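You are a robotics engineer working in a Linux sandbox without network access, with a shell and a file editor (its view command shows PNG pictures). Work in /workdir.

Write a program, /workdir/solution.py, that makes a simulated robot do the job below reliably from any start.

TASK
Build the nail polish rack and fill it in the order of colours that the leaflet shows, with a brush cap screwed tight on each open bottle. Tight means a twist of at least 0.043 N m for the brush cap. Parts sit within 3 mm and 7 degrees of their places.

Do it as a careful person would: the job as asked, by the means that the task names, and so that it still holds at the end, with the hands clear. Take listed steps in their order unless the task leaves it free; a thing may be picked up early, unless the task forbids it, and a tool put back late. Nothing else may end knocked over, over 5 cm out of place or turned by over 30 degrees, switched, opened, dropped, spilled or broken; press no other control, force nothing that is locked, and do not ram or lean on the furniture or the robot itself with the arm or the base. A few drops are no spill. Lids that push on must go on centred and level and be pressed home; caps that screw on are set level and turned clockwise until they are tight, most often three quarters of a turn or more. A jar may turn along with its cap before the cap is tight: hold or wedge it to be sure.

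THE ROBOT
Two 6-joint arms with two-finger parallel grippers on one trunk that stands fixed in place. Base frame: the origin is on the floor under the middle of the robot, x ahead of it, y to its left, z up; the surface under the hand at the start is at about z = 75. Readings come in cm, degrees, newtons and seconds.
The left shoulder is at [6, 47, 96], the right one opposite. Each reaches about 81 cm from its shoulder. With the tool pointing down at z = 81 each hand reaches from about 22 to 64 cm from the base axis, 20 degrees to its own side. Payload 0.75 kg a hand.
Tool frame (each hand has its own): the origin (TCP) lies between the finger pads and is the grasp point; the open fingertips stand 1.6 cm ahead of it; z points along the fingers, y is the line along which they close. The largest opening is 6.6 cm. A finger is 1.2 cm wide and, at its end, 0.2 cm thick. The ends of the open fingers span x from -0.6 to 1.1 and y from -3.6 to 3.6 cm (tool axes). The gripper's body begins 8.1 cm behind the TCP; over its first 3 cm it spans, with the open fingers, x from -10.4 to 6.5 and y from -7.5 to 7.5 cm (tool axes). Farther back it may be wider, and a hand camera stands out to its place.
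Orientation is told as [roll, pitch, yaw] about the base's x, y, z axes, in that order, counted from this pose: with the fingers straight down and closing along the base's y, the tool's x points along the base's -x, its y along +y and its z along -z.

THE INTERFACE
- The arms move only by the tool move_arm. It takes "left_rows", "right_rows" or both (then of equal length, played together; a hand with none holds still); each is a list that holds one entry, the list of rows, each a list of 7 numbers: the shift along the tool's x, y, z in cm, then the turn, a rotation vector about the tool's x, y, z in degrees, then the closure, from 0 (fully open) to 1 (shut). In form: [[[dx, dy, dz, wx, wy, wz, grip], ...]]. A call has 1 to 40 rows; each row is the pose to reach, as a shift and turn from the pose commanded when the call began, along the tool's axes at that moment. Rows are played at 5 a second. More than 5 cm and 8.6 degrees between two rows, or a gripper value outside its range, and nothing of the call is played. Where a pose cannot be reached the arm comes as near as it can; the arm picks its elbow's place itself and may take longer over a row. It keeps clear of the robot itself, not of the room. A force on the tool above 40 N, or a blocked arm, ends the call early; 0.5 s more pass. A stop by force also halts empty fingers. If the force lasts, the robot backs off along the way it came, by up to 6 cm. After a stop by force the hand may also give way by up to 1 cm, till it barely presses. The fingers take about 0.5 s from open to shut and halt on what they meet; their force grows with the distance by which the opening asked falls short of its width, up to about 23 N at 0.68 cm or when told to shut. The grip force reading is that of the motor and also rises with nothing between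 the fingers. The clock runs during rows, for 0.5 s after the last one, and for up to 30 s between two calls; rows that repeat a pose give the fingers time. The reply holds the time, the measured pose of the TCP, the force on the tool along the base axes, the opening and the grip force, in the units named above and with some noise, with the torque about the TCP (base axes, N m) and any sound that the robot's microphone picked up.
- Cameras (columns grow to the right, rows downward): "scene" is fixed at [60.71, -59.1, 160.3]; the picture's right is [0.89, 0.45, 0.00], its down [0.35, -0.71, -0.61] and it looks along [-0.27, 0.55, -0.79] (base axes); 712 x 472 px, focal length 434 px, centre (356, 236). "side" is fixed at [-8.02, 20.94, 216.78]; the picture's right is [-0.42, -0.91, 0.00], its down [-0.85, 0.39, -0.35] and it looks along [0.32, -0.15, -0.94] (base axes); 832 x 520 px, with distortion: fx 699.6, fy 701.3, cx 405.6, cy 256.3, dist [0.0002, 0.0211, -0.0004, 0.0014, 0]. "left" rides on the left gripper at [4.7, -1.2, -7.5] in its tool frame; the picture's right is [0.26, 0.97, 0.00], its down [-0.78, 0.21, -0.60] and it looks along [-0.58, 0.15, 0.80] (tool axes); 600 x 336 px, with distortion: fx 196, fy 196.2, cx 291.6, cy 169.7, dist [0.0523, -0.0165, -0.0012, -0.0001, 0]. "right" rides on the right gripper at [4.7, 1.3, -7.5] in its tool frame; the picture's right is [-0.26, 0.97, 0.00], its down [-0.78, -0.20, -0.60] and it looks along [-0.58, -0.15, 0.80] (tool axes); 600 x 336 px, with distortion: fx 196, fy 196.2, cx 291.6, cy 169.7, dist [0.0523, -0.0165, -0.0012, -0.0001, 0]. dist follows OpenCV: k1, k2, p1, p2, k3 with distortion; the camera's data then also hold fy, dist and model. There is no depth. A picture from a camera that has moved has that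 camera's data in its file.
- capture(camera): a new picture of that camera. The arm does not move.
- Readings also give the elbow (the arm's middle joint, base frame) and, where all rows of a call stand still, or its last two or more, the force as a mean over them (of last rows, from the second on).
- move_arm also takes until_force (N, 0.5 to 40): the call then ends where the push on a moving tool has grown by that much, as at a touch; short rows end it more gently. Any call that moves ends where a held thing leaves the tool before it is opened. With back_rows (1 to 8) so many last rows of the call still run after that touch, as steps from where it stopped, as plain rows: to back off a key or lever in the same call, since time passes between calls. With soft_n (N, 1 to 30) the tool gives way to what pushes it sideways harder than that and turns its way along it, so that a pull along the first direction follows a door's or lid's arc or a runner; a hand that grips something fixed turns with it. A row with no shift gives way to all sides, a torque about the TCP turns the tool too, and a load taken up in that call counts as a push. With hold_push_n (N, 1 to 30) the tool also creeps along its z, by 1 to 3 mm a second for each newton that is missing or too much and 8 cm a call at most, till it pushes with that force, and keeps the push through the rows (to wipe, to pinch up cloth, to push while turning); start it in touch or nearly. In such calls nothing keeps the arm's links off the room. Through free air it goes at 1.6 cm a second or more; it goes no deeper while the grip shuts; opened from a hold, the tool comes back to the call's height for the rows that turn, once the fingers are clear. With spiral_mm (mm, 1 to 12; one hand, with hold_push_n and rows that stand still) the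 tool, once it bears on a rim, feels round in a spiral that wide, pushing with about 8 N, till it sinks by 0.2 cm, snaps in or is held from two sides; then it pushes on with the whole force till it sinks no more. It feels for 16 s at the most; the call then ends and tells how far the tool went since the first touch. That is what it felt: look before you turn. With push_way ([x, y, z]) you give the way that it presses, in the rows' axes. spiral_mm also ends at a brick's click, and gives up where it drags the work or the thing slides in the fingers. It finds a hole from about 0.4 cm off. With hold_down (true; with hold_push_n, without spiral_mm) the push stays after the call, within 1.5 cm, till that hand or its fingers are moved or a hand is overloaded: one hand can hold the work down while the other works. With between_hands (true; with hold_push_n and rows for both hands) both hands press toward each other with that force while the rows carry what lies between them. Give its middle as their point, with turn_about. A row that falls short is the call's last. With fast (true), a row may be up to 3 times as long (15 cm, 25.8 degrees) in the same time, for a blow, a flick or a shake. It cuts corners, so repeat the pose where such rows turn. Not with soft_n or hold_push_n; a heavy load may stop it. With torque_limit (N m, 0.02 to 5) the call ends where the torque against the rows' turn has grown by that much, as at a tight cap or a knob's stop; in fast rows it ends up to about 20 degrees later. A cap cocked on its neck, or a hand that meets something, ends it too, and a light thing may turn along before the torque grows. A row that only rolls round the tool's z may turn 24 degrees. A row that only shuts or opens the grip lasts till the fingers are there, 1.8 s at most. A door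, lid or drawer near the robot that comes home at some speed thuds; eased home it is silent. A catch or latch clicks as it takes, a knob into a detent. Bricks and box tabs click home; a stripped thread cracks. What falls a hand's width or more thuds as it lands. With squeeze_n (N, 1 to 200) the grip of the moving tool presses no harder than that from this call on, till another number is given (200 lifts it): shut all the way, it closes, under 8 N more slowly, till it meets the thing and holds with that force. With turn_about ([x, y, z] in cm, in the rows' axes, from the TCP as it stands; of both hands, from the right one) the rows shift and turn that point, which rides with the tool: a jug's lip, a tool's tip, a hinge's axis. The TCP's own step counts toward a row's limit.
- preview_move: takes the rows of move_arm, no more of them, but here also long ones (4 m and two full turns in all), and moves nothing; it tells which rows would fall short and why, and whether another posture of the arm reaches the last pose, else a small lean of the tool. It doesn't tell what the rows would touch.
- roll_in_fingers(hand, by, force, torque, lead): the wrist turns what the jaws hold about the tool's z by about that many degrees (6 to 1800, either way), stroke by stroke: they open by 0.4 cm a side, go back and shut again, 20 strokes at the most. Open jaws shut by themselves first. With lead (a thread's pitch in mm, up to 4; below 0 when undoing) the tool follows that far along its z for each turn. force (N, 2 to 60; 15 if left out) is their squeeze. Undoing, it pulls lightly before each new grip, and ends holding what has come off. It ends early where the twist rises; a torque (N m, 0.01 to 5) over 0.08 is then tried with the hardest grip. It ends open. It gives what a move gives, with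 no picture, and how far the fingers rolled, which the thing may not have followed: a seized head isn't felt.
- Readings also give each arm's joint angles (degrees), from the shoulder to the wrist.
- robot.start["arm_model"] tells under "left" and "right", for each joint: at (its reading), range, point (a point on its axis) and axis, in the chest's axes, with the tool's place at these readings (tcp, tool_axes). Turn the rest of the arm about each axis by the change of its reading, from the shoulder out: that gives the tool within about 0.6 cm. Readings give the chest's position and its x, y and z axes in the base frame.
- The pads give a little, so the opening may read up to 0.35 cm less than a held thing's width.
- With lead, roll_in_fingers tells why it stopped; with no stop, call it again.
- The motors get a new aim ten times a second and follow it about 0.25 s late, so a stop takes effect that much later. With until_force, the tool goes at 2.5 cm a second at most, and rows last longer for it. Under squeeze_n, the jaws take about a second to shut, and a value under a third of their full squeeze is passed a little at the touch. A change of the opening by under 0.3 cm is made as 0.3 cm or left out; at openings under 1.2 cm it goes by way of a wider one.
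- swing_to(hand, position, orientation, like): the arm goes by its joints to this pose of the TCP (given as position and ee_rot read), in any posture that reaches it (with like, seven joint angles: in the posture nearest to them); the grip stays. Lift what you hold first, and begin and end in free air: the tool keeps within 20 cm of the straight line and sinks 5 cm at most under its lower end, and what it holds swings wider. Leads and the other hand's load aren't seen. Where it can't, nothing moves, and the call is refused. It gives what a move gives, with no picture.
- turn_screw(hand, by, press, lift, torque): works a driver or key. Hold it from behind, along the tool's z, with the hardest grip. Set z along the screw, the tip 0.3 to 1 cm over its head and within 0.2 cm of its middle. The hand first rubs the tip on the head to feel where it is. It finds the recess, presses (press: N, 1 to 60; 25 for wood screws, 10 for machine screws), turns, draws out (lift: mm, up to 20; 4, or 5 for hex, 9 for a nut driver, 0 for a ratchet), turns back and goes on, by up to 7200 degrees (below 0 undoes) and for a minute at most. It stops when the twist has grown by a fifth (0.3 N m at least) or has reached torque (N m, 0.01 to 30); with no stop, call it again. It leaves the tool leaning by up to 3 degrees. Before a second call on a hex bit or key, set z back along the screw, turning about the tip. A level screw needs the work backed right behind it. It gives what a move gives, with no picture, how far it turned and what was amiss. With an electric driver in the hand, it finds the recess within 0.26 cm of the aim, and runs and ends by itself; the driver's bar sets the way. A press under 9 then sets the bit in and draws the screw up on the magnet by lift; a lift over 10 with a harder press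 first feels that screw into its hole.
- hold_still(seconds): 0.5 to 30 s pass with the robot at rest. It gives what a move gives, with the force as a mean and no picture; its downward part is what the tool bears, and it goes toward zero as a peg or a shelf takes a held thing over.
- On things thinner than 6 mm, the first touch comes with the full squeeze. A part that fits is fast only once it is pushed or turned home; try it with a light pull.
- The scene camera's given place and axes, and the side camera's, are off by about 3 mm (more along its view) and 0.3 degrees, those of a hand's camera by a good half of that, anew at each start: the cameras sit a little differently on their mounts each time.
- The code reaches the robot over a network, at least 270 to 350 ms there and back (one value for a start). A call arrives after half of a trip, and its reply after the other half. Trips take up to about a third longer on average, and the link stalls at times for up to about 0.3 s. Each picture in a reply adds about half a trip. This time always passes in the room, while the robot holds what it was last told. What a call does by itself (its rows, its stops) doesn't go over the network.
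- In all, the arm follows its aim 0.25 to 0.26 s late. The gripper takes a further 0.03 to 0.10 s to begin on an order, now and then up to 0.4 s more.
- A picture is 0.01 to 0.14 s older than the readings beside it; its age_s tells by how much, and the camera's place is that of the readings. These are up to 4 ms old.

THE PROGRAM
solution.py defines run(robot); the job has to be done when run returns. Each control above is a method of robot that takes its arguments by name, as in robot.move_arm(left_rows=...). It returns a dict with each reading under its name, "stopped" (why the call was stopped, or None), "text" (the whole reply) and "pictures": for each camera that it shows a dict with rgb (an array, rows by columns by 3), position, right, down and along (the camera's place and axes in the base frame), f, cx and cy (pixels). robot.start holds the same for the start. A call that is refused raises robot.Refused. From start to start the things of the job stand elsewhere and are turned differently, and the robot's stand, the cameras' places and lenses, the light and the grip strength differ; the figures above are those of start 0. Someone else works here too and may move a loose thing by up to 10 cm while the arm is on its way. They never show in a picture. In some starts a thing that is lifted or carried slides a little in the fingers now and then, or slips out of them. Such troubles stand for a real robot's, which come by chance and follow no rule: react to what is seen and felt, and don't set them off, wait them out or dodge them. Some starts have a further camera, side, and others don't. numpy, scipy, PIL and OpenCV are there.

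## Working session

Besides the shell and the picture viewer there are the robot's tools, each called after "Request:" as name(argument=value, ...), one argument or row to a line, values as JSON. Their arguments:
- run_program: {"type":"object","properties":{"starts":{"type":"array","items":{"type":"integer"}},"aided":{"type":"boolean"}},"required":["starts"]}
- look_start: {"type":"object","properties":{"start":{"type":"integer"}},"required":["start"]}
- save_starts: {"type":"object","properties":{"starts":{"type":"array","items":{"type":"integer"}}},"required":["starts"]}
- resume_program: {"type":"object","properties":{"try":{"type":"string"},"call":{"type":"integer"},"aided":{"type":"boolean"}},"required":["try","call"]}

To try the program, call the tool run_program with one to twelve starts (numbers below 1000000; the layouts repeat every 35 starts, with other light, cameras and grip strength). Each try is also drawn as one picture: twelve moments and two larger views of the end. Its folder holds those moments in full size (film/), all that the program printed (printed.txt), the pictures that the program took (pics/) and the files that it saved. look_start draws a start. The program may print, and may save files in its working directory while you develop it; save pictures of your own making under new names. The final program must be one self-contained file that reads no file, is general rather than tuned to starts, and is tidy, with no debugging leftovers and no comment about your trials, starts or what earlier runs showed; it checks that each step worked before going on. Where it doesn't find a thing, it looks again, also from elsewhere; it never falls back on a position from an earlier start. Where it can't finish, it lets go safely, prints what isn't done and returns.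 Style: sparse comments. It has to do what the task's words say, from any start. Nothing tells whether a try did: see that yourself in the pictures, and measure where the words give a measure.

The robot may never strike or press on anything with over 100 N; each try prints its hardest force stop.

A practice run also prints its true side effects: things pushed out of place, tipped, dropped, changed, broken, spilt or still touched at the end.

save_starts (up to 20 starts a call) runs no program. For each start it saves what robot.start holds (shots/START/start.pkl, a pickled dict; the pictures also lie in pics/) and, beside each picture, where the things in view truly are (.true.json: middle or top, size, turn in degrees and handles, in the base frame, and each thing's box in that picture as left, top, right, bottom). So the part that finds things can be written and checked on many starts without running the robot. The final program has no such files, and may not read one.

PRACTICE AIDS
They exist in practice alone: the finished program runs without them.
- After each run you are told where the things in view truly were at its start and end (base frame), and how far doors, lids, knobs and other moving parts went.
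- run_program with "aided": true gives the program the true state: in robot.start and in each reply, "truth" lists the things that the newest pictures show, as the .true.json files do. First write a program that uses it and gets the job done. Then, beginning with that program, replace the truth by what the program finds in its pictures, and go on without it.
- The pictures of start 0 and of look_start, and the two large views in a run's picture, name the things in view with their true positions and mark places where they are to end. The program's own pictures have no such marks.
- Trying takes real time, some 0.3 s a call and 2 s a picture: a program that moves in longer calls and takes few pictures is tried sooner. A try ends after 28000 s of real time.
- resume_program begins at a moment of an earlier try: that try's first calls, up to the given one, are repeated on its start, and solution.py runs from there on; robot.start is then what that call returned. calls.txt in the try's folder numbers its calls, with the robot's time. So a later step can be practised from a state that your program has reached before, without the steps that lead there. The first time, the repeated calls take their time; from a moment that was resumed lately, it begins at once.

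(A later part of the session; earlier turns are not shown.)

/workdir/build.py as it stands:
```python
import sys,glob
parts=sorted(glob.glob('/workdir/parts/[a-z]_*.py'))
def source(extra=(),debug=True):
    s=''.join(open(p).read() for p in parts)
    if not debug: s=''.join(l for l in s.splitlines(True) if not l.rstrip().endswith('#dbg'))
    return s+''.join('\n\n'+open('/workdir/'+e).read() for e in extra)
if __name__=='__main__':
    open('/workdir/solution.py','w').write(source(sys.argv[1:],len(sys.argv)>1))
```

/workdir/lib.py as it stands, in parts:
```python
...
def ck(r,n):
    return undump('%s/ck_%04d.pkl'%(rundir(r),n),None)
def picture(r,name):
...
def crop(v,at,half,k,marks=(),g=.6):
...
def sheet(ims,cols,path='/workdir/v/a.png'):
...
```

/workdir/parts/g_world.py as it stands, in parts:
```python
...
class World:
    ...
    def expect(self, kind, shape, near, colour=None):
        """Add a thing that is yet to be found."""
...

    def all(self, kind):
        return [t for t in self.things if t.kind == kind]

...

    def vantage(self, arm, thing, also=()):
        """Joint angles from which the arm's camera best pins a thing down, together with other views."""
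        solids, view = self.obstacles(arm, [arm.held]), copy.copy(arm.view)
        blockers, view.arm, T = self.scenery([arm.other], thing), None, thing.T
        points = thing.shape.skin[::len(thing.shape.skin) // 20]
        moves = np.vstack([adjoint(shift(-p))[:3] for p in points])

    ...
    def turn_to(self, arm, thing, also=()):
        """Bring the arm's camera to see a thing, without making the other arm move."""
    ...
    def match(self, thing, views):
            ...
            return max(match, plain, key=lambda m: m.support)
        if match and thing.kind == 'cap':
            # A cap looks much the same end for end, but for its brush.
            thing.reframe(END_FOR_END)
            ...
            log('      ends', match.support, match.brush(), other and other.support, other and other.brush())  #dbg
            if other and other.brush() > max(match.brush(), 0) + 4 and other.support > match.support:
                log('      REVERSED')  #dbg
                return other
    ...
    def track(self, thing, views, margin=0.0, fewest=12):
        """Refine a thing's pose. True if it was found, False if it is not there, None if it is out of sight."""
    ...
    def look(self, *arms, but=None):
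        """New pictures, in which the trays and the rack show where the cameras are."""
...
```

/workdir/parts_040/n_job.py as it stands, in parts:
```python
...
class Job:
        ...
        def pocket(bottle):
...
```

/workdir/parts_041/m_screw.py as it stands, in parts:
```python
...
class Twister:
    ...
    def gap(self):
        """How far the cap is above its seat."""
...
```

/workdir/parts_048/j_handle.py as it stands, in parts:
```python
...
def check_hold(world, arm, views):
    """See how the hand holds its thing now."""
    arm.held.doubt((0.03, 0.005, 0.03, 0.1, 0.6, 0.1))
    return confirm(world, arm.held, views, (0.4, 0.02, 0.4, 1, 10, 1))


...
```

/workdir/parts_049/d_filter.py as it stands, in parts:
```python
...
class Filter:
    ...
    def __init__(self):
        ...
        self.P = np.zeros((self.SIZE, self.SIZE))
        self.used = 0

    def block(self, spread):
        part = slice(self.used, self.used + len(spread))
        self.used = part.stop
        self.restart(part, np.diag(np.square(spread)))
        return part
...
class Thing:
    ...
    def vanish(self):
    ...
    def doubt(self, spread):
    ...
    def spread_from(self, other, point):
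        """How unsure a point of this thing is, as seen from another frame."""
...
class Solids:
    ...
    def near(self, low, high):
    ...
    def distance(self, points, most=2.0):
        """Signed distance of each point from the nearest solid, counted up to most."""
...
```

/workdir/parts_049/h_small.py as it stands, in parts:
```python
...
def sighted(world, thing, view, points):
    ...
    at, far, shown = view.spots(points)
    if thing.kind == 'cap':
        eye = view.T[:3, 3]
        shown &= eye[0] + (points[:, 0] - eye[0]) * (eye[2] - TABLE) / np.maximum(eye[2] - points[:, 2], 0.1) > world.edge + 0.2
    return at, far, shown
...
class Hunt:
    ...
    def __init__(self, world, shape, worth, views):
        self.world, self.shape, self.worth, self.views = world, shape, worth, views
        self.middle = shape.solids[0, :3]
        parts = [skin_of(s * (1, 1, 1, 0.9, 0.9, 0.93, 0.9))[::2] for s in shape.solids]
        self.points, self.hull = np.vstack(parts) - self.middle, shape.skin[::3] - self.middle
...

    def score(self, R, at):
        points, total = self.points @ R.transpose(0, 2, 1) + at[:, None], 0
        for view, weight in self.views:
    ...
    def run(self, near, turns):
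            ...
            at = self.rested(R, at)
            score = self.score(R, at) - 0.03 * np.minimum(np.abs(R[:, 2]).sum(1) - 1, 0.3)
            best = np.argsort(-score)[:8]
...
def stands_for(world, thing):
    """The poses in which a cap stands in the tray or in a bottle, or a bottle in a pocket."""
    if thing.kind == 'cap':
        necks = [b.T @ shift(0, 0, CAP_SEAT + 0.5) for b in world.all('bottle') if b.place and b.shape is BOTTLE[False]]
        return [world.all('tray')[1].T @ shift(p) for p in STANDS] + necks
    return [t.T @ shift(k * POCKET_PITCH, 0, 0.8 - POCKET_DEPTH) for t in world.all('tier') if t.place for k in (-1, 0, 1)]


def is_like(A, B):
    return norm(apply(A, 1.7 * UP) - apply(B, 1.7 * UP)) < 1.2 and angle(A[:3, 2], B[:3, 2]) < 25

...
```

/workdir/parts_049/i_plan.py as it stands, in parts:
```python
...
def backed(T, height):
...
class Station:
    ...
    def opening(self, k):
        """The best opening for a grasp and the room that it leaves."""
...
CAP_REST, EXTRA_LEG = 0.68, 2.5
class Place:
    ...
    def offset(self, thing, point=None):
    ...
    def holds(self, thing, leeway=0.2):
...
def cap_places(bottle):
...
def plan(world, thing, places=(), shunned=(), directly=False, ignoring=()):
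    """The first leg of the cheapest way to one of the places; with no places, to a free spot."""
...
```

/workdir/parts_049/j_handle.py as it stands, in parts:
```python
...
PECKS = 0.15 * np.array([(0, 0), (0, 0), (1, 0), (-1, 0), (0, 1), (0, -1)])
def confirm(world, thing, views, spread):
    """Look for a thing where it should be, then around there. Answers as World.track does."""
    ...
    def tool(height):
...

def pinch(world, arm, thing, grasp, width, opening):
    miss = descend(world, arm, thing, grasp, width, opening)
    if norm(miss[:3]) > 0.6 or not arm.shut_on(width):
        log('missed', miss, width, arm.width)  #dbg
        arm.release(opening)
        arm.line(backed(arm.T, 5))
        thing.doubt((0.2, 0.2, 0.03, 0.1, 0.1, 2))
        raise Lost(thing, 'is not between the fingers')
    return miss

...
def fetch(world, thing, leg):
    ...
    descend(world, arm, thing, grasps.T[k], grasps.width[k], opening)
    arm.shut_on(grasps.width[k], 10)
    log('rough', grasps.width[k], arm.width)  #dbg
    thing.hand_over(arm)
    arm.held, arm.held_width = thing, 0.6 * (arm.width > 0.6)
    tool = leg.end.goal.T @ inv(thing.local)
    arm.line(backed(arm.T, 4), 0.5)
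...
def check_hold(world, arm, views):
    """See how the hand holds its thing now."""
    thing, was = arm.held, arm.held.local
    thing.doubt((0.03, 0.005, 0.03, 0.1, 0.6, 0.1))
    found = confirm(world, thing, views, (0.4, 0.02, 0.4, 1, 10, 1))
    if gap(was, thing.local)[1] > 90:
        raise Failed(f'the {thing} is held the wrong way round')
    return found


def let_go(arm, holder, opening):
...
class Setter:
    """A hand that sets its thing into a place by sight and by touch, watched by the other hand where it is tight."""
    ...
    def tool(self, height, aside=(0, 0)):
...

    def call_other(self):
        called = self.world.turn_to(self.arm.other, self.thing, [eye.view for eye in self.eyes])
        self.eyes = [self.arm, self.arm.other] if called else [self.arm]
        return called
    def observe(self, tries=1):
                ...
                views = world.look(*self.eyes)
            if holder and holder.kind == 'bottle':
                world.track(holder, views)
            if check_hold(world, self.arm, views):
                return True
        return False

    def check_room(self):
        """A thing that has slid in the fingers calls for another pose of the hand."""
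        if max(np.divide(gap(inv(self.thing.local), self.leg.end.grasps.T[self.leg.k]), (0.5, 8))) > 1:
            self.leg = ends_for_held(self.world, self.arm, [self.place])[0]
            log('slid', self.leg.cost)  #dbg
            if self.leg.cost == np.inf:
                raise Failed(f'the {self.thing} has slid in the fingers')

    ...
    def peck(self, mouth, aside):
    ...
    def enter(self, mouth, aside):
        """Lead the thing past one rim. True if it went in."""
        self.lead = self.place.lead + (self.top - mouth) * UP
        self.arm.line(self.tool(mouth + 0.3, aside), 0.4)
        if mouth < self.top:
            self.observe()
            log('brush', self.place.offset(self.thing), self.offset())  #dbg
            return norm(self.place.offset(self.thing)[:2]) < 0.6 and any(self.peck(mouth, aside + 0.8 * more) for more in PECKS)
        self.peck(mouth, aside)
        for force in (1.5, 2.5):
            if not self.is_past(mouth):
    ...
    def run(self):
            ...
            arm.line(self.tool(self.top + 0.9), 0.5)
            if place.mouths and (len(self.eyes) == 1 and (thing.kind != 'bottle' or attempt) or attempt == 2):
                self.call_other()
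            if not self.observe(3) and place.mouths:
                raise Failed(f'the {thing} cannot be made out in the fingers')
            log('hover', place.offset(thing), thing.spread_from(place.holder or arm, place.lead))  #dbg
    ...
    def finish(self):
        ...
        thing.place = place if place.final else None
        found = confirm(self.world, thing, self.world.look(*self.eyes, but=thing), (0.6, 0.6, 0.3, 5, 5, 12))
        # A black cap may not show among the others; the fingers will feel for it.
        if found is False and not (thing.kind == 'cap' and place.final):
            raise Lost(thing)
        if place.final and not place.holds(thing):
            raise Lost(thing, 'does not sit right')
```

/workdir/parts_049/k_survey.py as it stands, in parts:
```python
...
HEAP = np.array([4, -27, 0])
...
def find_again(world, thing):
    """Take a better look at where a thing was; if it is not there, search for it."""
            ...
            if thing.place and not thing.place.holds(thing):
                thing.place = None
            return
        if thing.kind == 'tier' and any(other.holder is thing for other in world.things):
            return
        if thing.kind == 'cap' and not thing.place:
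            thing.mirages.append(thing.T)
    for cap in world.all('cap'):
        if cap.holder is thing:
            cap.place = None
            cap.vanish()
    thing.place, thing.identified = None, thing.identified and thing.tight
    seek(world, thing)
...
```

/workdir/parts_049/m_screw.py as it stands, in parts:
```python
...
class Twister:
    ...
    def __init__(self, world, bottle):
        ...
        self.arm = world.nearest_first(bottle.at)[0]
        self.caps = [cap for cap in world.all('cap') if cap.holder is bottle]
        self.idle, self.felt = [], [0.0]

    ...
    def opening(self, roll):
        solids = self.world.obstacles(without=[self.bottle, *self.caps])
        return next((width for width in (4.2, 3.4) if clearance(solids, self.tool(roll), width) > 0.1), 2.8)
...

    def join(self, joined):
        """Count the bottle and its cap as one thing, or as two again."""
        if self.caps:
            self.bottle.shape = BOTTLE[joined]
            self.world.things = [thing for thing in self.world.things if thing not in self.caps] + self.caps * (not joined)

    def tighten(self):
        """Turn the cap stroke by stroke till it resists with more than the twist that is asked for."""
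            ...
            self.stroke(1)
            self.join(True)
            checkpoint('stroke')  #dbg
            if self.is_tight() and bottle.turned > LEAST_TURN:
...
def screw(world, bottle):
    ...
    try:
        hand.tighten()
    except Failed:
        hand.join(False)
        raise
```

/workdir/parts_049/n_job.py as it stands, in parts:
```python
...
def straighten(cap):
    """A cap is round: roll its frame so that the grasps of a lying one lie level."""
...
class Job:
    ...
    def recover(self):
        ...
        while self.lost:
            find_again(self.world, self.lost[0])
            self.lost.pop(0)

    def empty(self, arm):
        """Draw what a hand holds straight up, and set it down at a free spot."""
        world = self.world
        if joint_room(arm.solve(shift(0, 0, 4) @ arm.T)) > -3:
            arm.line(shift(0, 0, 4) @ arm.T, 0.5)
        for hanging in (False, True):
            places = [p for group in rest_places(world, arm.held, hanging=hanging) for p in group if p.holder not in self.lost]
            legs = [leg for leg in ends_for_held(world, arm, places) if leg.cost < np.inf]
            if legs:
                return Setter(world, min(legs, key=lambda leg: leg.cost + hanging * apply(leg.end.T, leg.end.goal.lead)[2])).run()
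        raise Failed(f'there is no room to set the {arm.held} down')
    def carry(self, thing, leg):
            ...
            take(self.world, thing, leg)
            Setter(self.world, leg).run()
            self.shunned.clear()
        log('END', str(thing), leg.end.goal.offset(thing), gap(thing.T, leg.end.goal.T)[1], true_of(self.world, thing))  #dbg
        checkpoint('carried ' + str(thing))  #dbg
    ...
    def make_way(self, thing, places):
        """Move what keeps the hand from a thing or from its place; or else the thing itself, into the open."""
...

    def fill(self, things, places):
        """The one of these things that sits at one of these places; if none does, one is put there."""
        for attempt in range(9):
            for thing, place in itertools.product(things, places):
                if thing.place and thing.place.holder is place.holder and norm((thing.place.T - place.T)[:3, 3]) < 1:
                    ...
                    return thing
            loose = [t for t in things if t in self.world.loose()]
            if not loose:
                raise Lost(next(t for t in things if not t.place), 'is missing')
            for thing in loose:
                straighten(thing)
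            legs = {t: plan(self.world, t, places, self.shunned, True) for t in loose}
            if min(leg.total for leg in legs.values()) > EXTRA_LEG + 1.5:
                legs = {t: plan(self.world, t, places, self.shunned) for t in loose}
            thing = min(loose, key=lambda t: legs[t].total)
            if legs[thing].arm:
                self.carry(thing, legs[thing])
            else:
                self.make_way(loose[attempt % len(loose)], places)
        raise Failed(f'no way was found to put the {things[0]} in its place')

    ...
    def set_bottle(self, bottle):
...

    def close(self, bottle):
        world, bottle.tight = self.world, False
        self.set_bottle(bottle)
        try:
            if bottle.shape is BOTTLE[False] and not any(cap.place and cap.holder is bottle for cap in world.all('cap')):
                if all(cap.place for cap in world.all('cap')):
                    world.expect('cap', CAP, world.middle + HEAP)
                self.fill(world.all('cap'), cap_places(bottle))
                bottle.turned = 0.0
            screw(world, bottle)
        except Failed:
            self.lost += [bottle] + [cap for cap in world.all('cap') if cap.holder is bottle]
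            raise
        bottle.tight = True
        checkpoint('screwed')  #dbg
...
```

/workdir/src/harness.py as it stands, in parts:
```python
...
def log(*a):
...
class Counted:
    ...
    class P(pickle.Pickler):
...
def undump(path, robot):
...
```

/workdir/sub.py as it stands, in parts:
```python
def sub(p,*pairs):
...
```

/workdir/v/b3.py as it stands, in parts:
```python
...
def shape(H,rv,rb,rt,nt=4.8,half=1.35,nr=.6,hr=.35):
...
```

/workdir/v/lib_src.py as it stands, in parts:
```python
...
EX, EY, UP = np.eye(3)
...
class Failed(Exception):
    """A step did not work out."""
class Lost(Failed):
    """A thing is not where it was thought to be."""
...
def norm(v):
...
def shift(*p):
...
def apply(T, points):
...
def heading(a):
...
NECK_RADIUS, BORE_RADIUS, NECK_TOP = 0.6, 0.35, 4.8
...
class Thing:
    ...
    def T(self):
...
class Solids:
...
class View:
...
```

View /workdir/v/a.png

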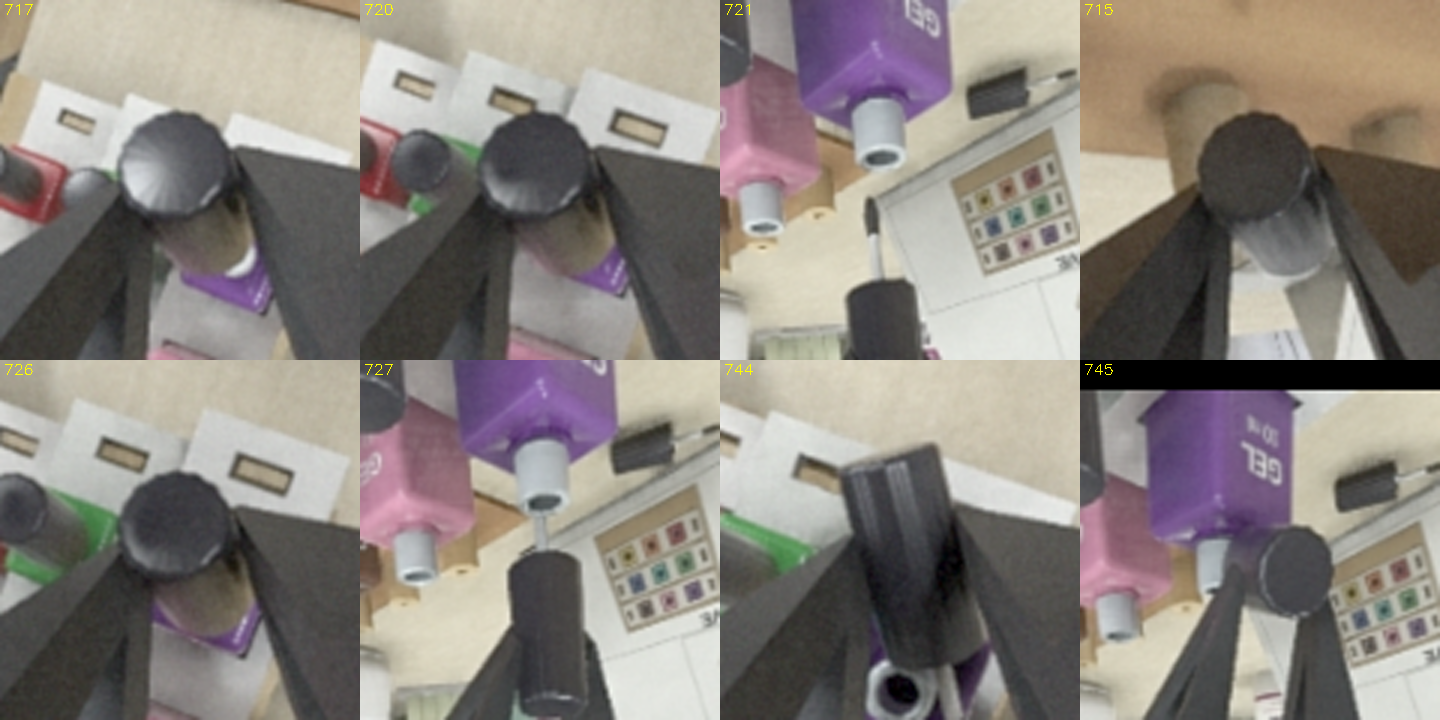

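```bash
cd /workdir; cat > v/c1.py <<'E'
import re,glob,sys
import numpy as np
def vec(s): return np.array(re.findall(r'-?\d+\.?\d*',s),float)
tot=0;bad=0
for d in sorted(sum([glob.glob('/workdir/runs/%s_*'%p) for p in sys.argv[1].split(',')],[])):
    cur=None
    for l in open(d+'/log.txt'):
        if l.startswith('LEG'):
            cur={'h':[],'b':[],'in':None,'F':0,'tilt':re.search(r'tilts (\S+) (\S+)',l).group(2)} if l.startswith('LEG cap') and ' True w' in l else None
        elif cur is not None:
            if l.startswith('in hand'): cur['in']=vec(l.split(']')[0])[4]
            if l.startswith('hover'): cur['h'].append(vec(l.split(']')[0]))
            if l.startswith('brush'): cur['b'].append(vec(l.split(']')[0]))
            if l.startswith('press'): cur['F']=max(cur['F'],vec(l.split('F')[1].split(']')[0])[2])
            if l.startswith(('END','TROUBLE')):
                tot+=1
                ok=l.startswith('END') and len(cur['h'])==1 and len(cur['b'])==1 and cur['b'][0][2]<1.0 and np.hypot(*cur['b'][0][:2])<.3 and cur['F']<12
                if not ok and cur['h']:
                    bad+=1; print(d[-11:],'tilt',cur['tilt'],'in',cur['in'],'hov',len(cur['h']),'brush',*cur['b'][:3],'F',cur['F'],l.strip()[:60])
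                cur=None
print(tot,bad)
E
python3 v/c1.py 048,049
```

```text
048_start35 tilt 37.29 in 0.11 hov 2 brush [ 0.02 -0.02  0.84] F 16.0 END cap [-0.32 -0.1   0.07] 4.31
048_start35 tilt 44.92 in 0.67 hov 1 brush [-0.08 -0.06  0.48] F 13.0 END cap [ 0.06 -0.1   0.09] 1.40
048_start36 tilt 44.80 in 4.71 hov 2 brush [-0.02 -0.05  0.69] F 15.0 END cap [-0.01  0.14 -0.06] 1.23
048_start37 tilt 59.55 in -0.17 hov 2 brush [-0.08  0.    0.7 ] F 12.0 END cap [-0.1  -0.04 -0.1 ] 0.96
048_start37 tilt 59.26 in 0.24 hov 1 brush [-0.33 -0.25  0.44] F 6.0 END cap [-0.79  0.22  0.48] 15.76
048_start39 tilt 44.54 in -0.09 hov 1 brush [-0.01  0.1   0.85] F 14.0 END cap [-0.03  0.08  0.03] 1.30
048_start40 tilt 59.41 in -0.9 hov 1 brush [-0.37 -0.04  0.65] F 7.0 END cap [-0.14  0.01 -0.06] 2.25
048_start40 tilt 51.39 in 1.04 hov 1 brush [-0.14 -0.1   0.68] F 12.0 END cap [ 0.04  0.07 -0.04] 1.62
048_start41 tilt 44.52 in -2.37 hov 1 brush [-0.11 -0.11  0.65] F 12.0 END cap [0.17 0.01 0.08] 3.03
048_start41 tilt 56.69 in 2.43 hov 1 brush [-0.04 -0.    0.72] F 15.0 END cap [ 0.01  0.1  -0.05] 3.03
048_start42 tilt 59.00 in -0.56 hov 2 brush [ 0.01 -0.    0.7 ] F 8.0 END cap [ 0.13  0.01 -0.17] 1.02
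048_start42 tilt 44.50 in -1.19 hov 1 brush [0.03 0.05 0.79] F 13.0 END cap [-0.06  0.14  0.21] 1.59
048_start45 tilt 51.86 in 1.17 hov 1 brush [-0.14  0.04  1.02] F 14.0 END cap [-0.05  0.09 -0.08] 1.46
049_start49 tilt 59.62 in 1.96 hov 2 brush [ 0.1  -0.04  0.77] F 10.0 END cap [ 0.16 -0.09  0.07] 1.72
049_start49 tilt 37.87 in -0.47 hov 2 brush [-0.07  0.04  0.7 ] F 13.0 END cap [0.01 0.02 0.1 ] 0.52
049_start51 tilt 36.91 in 3.46 hov 1 brush [0.17 0.21 1.69] F 26.0 TROUBLE the cap is held the wrong way round 745
049_start51 tilt 45.00 in -0.77 hov 1 brush [-0.07  0.06  0.8 ] F 16.0 END cap [-0.01  0.61  0.1 ] 4.10
049_start53 tilt 37.09 in 2.68 hov 2 brush [ 0.08 -0.02  0.87] F 10.0 END cap [-0.13  0.45  0.19] 3.83
049_start56 tilt 59.88 in -2.09 hov 3 brush [-0.59  0.23  1.73] [0.09 0.08 0.59] F 9.0 END cap [-0.56 -0.02 -0.11] 1.43
049_start57 tilt 60.00 in -1.67 hov 1 brush [-0.21 -0.09  0.55] F 13.0 END cap [0.2  0.48 0.3 ] 14.25
049_start57 tilt 45.14 in 2.36 hov 1 brush [ 0.03 -0.1   0.61] F 9.0 TROUBLE the cap is held the wrong way round 801
049_start61 tilt 44.32 in 5.93 hov 1 brush [ 0.1  -0.14  1.73] F 25.0 END cap [-0.19  0.27 -0.43] 0.57
049_start79 tilt 37.73 in 4.97 hov 2 brush [-0.76 -0.06  1.89] [-0.03 -0.11  0.59] F 10.0 END cap [-0.4  -0.13  0.23] 1.46
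049_start81 tilt 59.29 in 0.17 hov 1 brush F 3.0 TROUBLE the cap is held the wrong way round 578
049_start81 tilt 44.62 in -0.25 hov 1 brush [-0.02 -0.05  0.7 ] F 8.0 TROUBLE the cap does not sit right 651
049_start81 tilt 58.55 in -0.19 hov 1 brush [-0.07 -0.01  0.73] F 6.0 TROUBLE the cap does not sit right 770
049_start81 tilt 36.57 in 0.52 hov 6 brush F 36.0 TROUBLE the brown bottle does not take the cap 1009
049_start81 tilt 29.50 in 0.09 hov 1 brush [-0.52 -0.19  1.43] F 12.0 END cap [ 0.27  0.45 -0.37] 2.10
049_start81 tilt 42.79 in -0.67 hov 1 brush [0.05 0.3  1.41] F 6.0 END cap [-0.07 -0.1  -0.22] 0.51
120 29
```

```bash
cd /workdir; cat > v/c2.py <<'E'
from lib import *
import re
pts=np.array([r*heading(a)+z*UP for r,z in ((.48,NECK_TOP),(.3,4.55),(0.3,4.35)) for a in range(0,360,30)])
rows=[];ims=[]
for d in sorted(glob.glob('/workdir/runs/04[89]_*')):
    L=open(d+'/log.txt').read().split('\n'); final=False
    for l in L:
        if l.startswith('LEG'): final=l.startswith('LEG cap') and ' True w' in l
        m=re.match(r'== ck (\d+) carried cap',l)
        if m and final:
            W=undump('%s/ck_%04d.pkl'%(d,int(m.group(1))),None).world
            for b in W.all('bottle'):
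                if b.shape is not BOTTLE[False] or not b.place: continue
                caps=[c for c in W.all('cap') if c.holder is b]
                for a in W.arms.values():
                    v=a.view; P=apply(b.T,pts); at,far,shown=v.spots(P)
                    S=Solids([(t.T,t.shape.solids) for t in W.things if t is not b and t not in caps]+W.body_of(a.other))
                    shown&=~S.hide(v.T[:3,3],P)
                    if shown.mean()>.8 and far.mean()<32:
                        sh=(v.rgb[at]/a.white).min(1)[shown]; val=np.percentile(sh,65); rows.append((bool(caps),val))
                        if (val>.42 if caps else val<.62):
                            im=crop(v,P.mean(0),70,4,[(v.project(P[:12]),(0,255,0))]); cv2.putText(im,'%s %d %.2f'%(d[-2:],bool(caps),val),(3,14),0,.5,(0,0,255),1); ims.append(im)
R=np.array(rows)
for k in (0,1): x=R[R[:,0]==k,1]; print('capped' if k else 'bare',len(x),np.percentile(x,[0,2,5,25,50,75,95,98,100]))
print(len(ims)); sheet(ims[:50],10)
E
./py v/c2.py
```

```text
bare 178 [0.4  0.56 0.59 0.73 0.83 0.92 1.03 1.08 1.28]
capped 147 [0.12 0.14 0.15 0.18 0.23 0.3  0.46 0.7  1.  ]
22
```

View /workdir/v/a.png

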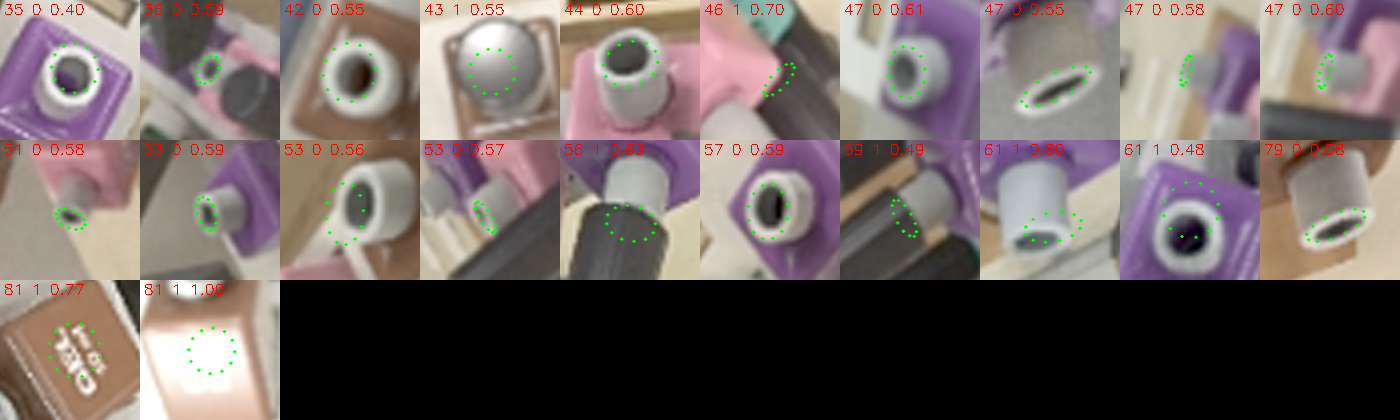

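```bash
cd /workdir; cat sub.py
cat > /tmp/e1.py <<'E'
from sub import sub
sub('d_filter.py',
("""        self.used = 0

    def block(self, spread):
        part = slice(self.used, self.used + len(spread))
        self.used = part.stop
""","""        self.used, self.spare = 0, []

    def block(self, spread):
        part = self.spare.pop() if self.spare else slice(self.used, self.used + len(spread))
        self.used = max(self.used, part.stop)
"""))
sub('g_world.py',
("""    def all(self, kind):
""","""    def forget(self, thing):
        self.things.remove(thing)
        self.known.spare.append(thing.part)

    def all(self, kind):
"""),
("""        if match and thing.kind == 'cap':
""","""        if match and thing.kind == 'cap' and not thing.holder:
"""),
("""            if other and other.brush() > max(match.brush(), 0) + 4 and other.support > match.support:
""","""            if other and other.brush() > max(match.brush() + 15 - 30 * (other.support - match.support), 4):
"""),
("""    def vantage(self, arm, thing, also=()):
        \"\"\"Joint angles from which the arm's camera best pins a thing down, together with other views.\"\"\"
""","""    def vantage(self, arm, thing, also=()):
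        \"\"\"Joint angles from which the arm's camera best pins a thing down, together with other views.\"\"\"
"""),
("""        points = thing.shape.skin[::len(thing.shape.skin) // 20]
""","""        points = thing.shape.skin[::len(thing.shape.skin) // 20] if thing.kind != 'cap' else np.array([BRUSH_TIP * UP, 0 * UP])
"""))
sub('h_small.py',
("""        self.middle = shape.solids[0, :3]
""","""        self.middle, self.others = shape.solids[0, :3], Solids([(t.T, t.shape.solids) for t in world.things])
"""),
("""    def score(self, R, at):
""","""    def overlap(self, R, at):
        hull = self.hull @ R.transpose(0, 2, 1) + at[:, None]
        return np.clip(-self.others.distance(hull.reshape(-1, 3), 0) - 0.2, 0, 0.5).reshape(len(R), -1).mean(1)

    def score(self, R, at):
"""),
("""            score = self.score(R, at) - 0.03 *""","""            score = self.score(R, at) - 4 * self.overlap(R, at) - 0.03 *"""),
("""    \"\"\"The poses in which a cap stands in the tray or in a bottle, or a bottle in a pocket.\"\"\"
    if thing.kind == 'cap':
        necks = [b.T @ shift(0, 0, CAP_SEAT + 0.5) for b in world.all('bottle') if b.place and b.shape is BOTTLE[False]]
        return [world.all('tray')[1].T @ shift(p) for p in STANDS] + necks
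""","""    \"\"\"The poses in which a cap stands in the tray, or a bottle in a pocket.\"\"\"
    if thing.kind == 'cap':
        return [world.all('tray')[1].T @ shift(p) for p in STANDS]
"""),
("""def is_like(A, B):
""","""NECK = np.array([r * heading(a) + z * UP for r, z in ((0.48, NECK_TOP), (0.5, NECK_TOP - 0.2)) for a in ALL_ROUND])


def is_covered(world, bottle, views):
    \"\"\"A bare neck is bright, and one with a cap on it dark. None if it is out of sight.\"\"\"
    points, shines = apply(bottle.T, NECK), []
    others = [(t.T, t.shape.solids) for t in world.things if t is not bottle]
    for view in views:
        at, far, shown = view.spots(points)
        shown &= ~Solids(others + world.body_of(view.arm.other)).hide(view.T[:3, 3], points)
        if shown.mean() > 0.8 and far.mean() < 35:
            shines.append(np.percentile((view.rgb[at] / view.arm.white).min(1)[shown], 55))
    log('     neck', str(bottle), np.array(shines))  #dbg
    return bool(np.mean(shines) < 0.52) if shines else None


def is_like(A, B):
"""))
sub('j_handle.py',
("""    arm.shut_on(grasps.width[k], 10)
    log('rough', grasps.width[k], arm.width)  #dbg
""","""    arm.shut_on(grasps.width[k], 10)
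    log('rough', grasps.width[k], arm.width)  #dbg
    if arm.width < 0.1:
        give_up_grasp(arm, thing, opening)
"""),
("""def pinch(world, arm, thing, grasp, width, opening):
""","""def give_up_grasp(arm, thing, opening):
    arm.release(opening)
    arm.line(backed(arm.T, 5))
    thing.doubt((0.2, 0.2, 0.03, 0.1, 0.1, 2))
    raise Lost(thing, 'is not between the fingers')


def pinch(world, arm, thing, grasp, width, opening):
"""),
("""        log('missed', miss, width, arm.width)  #dbg
        arm.release(opening)
        arm.line(backed(arm.T, 5))
        thing.doubt((0.2, 0.2, 0.03, 0.1, 0.1, 2))
        raise Lost(thing, 'is not between the fingers')
""","""        log('missed', miss, width, arm.width)  #dbg
        give_up_grasp(arm, thing, opening)
"""),
("""    thing, was = arm.held, arm.held.local
    thing.doubt((0.03, 0.005, 0.03, 0.1, 0.6, 0.1))
    found = confirm(world, thing, views, (0.4, 0.02, 0.4, 1, 10, 1))
    if gap(was, thing.local)[1] > 90:
        raise Failed(f'the {thing} is held the wrong way round')
    return found
""","""    arm.held.doubt((0.03, 0.005, 0.03, 0.1, 0.6, 0.1))
    return confirm(world, arm.held, views, (0.4, 0.02, 0.4, 1, 10, 1))
"""),
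("""    def call_other(self):
        called = self.world.turn_to(self.arm.other, self.thing, [eye.view for eye in self.eyes])
""","""    def call_other(self, views=None):
        called = self.world.turn_to(self.arm.other, self.thing, [eye.view for eye in self.eyes] if views is None else views)
"""),
("""            if holder and holder.kind == 'bottle':
                world.track(holder, views)
            if check_hold(world, self.arm, views):
                return True
        return False

""","""            if check_hold(world, self.arm, views):
                return True
        return False

    def prepare(self, attempt):
        \"\"\"Make sure where the thing and its place are, before they meet.\"\"\"
        if self.place.mouths and (len(self.eyes) == 1 and (self.thing.kind != 'bottle' or attempt) or attempt == 2):
            self.call_other()
        return self.observe(3) or not self.place.mouths

"""),
("""        self.lead = self.place.lead + (self.top - mouth) * UP
        self.arm.line(self.tool(mouth + 0.3, aside), 0.4)
        if mouth < self.top:
            self.observe()
            log('brush', self.place.offset(self.thing), self.offset())  #dbg
            return norm(self.place.offset(self.thing)[:2]) < 0.6 and any(self.peck(mouth, aside + 0.8 * more) for more in PECKS)
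        self.peck(mouth, aside)
""","""        self.arm.line(self.tool(mouth + 0.3, aside), 0.4)
        self.peck(mouth, aside)
"""),
("""            if place.mouths and (len(self.eyes) == 1 and (thing.kind != 'bottle' or attempt) or attempt == 2):
                self.call_other()
            if not self.observe(3) and place.mouths:
""","""            if not self.prepare(attempt):
"""),
("""        found = confirm(self.world, thing, self.world.look(*self.eyes, but=thing), (0.6, 0.6, 0.3, 5, 5, 12))
        # A black cap may not show among the others; the fingers will feel for it.
        if found is False and not (thing.kind == 'cap' and place.final):
            raise Lost(thing)
        if place.final and not place.holds(thing):
            raise Lost(thing, 'does not sit right')
""","""        if confirm(self.world, thing, self.world.look(*self.eyes, but=thing), (0.6, 0.6, 0.3, 5, 5, 12)) is False:
            raise Lost(thing)
        if place.final and not place.holds(thing):
            raise Lost(thing, 'does not sit right')


class Capper(Setter):
    \"\"\"A hand that leads a cap's brush into a bottle, and then the cap over the neck.\"\"\"

    def observe(self, tries=1):
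        views = self.world.look(*self.eyes)
        self.world.track(self.place.holder, views)
        return check_hold(self.world, self.arm, views)

    def prepare(self, attempt):
        \"\"\"The hand's own camera sees the cap end on, so the other one has to see the brush from two sides.\"\"\"
        world, bottle, views, sightings = self.world, self.place.holder, [], []
        self.lead = self.place.lead
        self.thing.doubt((0.12, 0.01, 0.12, 0.5, 5, 0.5))
        while len(views) < 4 and len(sightings) < 2 and self.call_other(views):
            views += world.look(self.arm.other)
            found = world.track(bottle, views[-1:])
            if world.track(self.thing, views[-1:]) and found:
                sightings.append(views[-1])
            log('sighted', self.offset(), self.thing.spread_from(bottle, self.lead))  #dbg
        if is_covered(world, bottle, views):
            raise Lost(bottle, 'shows no bare neck')
        return bool(sightings) or self.observe()

    def enter(self, mouth, aside):
        if mouth == self.top:
            return super().enter(mouth, aside)
        self.lead = self.place.lead + (self.top - mouth) * UP
        for height in (mouth + 0.8, mouth + 0.3):
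            self.arm.line(self.tool(height, aside), 0.4)
            log('brush', self.place.offset(self.thing), self.offset())  #dbg
            # A brush that is beside the neck stops on the bottle's shoulder.
            if self.offset()[2] > height + 0.38:
                return False
        self.observe()
        return norm(self.place.offset(self.thing)[:2]) < 0.6 and any(self.peck(mouth, aside + 0.8 * more) for more in PECKS)

    def finish(self):
        world, bottle = self.world, self.place.holder
        let_go(self.arm, bottle, self.leg.end.opening(self.leg.k)[1])
        world.forget(self.thing)
        bottle.shape, bottle.turned = BOTTLE[True], 0.0
        if is_covered(world, bottle, world.look(*self.eyes)) is False:
            raise Lost(bottle, 'has not kept its cap')
"""))
sub('k_survey.py',
("""                thing.place = None
            return
""","""                thing.place = None
            covered = None if thing.tight else is_covered(world, thing, views)
            if covered is not None and thing.shape is not BOTTLE[covered]:
                thing.shape, thing.turned = BOTTLE[covered], 0.0
            return
"""),
("""        if thing.kind == 'cap' and not thing.place:
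            thing.mirages.append(thing.T)
    for cap in world.all('cap'):
        if cap.holder is thing:
            cap.place = None
            cap.vanish()
""","""        if thing.kind == 'cap':
            thing.mirages.append(thing.T)
"""))
sub('m_screw.py',
("""        self.caps = [cap for cap in world.all('cap') if cap.holder is bottle]
""",""),
("without=[self.bottle, *self.caps]","without=[self.bottle]"),
("""    def join(self, joined):
        \"\"\"Count the bottle and its cap as one thing, or as two again.\"\"\"
        if self.caps:
            self.bottle.shape = BOTTLE[joined]
            self.world.things = [thing for thing in self.world.things if thing not in self.caps] + self.caps * (not joined)

""",""),
("""            self.join(True)
""",""),
("""    try:
        hand.tighten()
    except Failed:
        hand.join(False)
        raise
""","""    hand.tighten()
"""))
sub('n_job.py',
("""            find_again(self.world, self.lost[0])
            self.lost.pop(0)
""","""            find_again(self.world, self.lost[0])
            self.count_caps(self.lost.pop(0))

    def count_caps(self, near):
        \"\"\"There is a loose cap for each bare neck.\"\"\"
        world, caps = self.world, self.world.all('cap')
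        spare = len(caps) - sum(bottle.shape is BOTTLE[False] for bottle in world.all('bottle'))
        for cap in [cap for cap in caps if cap.missing][:max(spare, 0)]:
            world.forget(cap)
            self.lost = [thing for thing in self.lost if thing is not cap]
        if spare < 0:
            self.lost.append(world.expect('cap', CAP, near.last_seen if near.missing else near.middle))
"""),
("""            Setter(self.world, leg).run()
            self.shunned.clear()
""","""            (Capper if thing.kind == 'cap' and leg.end.goal.final else Setter)(self.world, leg).run()
            self.shunned.clear()
"""),
("""    def fill(self, things, places):
        \"\"\"The one of these things that sits at one of these places; if none does, one is put there.\"\"\"
        for attempt in range(9):
""","""    def bring(self, things, places, attempt):
        \"\"\"Make the next move that brings one of these things to one of these places.\"\"\"
        loose = [t for t in things if t in self.world.loose()]
        if not loose:
            raise Lost(next(t for t in things if not t.place), 'is missing')
        for thing in loose:
            straighten(thing)
        legs = {t: plan(self.world, t, places, self.shunned, True) for t in loose}
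        if min(leg.total for leg in legs.values()) > EXTRA_LEG + 1.5:
            legs = {t: plan(self.world, t, places, self.shunned) for t in loose}
        thing = min(loose, key=lambda t: legs[t].total)
        if legs[thing].arm:
            self.carry(thing, legs[thing])
        else:
            self.make_way(loose[attempt % len(loose)], places)

    def fill(self, things, places):
        \"\"\"The one of these things that sits at one of these places; if none does, one is put there.\"\"\"
        for attempt in range(9):
"""),
("""            loose = [t for t in things if t in self.world.loose()]
            if not loose:
                raise Lost(next(t for t in things if not t.place), 'is missing')
            for thing in loose:
                straighten(thing)
            legs = {t: plan(self.world, t, places, self.shunned, True) for t in loose}
            if min(leg.total for leg in legs.values()) > EXTRA_LEG + 1.5:
                legs = {t: plan(self.world, t, places, self.shunned) for t in loose}
            thing = min(loose, key=lambda t: legs[t].total)
            if legs[thing].arm:
                self.carry(thing, legs[thing])
            else:
                self.make_way(loose[attempt % len(loose)], places)
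        raise""","""            self.bring(things, places, attempt)
        raise"""),
("""    def close(self, bottle):
        world, bottle.tight = self.world, False
        self.set_bottle(bottle)
        try:
            if bottle.shape is BOTTLE[False] and not any(cap.place and cap.holder is bottle for cap in world.all('cap')):
                if all(cap.place for cap in world.all('cap')):
                    world.expect('cap', CAP, world.middle + HEAP)
                self.fill(world.all('cap'), cap_places(bottle))
                bottle.turned = 0.0
            screw(world, bottle)
        except Failed:
            self.lost += [bottle] + [cap for cap in world.all('cap') if cap.holder is bottle]
            raise
""","""    def set_cap(self, bottle):
        for attempt in range(9):
            if bottle.shape is BOTTLE[True]:
                return
            self.count_caps(bottle)
            self.bring(self.world.all('cap'), cap_places(bottle), attempt)
        raise Failed(f'no way was found to put a cap on the {bottle}')

    def close(self, bottle):
        bottle.tight = False
        self.set_bottle(bottle)
        try:
            self.set_cap(bottle)
            screw(self.world, bottle)
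        except Failed:
            self.lost.insert(0, bottle)
            raise
"""))
E
PYTHONPATH=. python3 /tmp/e1.py && grep -n "cap" parts/i_plan.py parts/l_site.py parts/j_handle.py | cut -c1-170
```

```text
def sub(p,*pairs):
    p='/workdir/'+(p if '/' in p else 'parts/'+p); s=open(p).read()
    for a,b in pairs:
        assert s.count(a)==1,(p,a,s.count(a))
        s=s.replace(a,b)
    open(p,'w').write(s)
parts/i_plan.py:39:    alongs = (0, -0.6, 0.6) + (-1.6, -2.1) * (thing.kind == 'cap')
parts/i_plan.py:178:        ends = thing.shape.skin * (0, 0, 1) if thing.kind == 'cap' else thing.shape.skin
parts/i_plan.py:182:        ends = np.array([self.lead, thing.shape.solids[0, :3]]) if thing.kind == 'cap' else thing.shape.skin
parts/i_plan.py:219:def cap_places(bottle):
parts/i_plan.py:268:    return shift(0, 0, max(0, (ground(world, hull) - hull[:, 2]).max()) * (thing.kind in ('bottle', 'cap'))) @ thing.T
parts/j_handle.py:213:            self.observe(1 if thing.kind == 'cap' else 3)
parts/j_handle.py:232:    """A hand that leads a cap's brush into a bottle, and then the cap over the neck."""
parts/j_handle.py:240:        """The hand's own camera sees the cap end on, so the other one has to see the brush from two sides."""
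parts/j_handle.py:273:            raise Lost(bottle, 'has not kept its cap')
```

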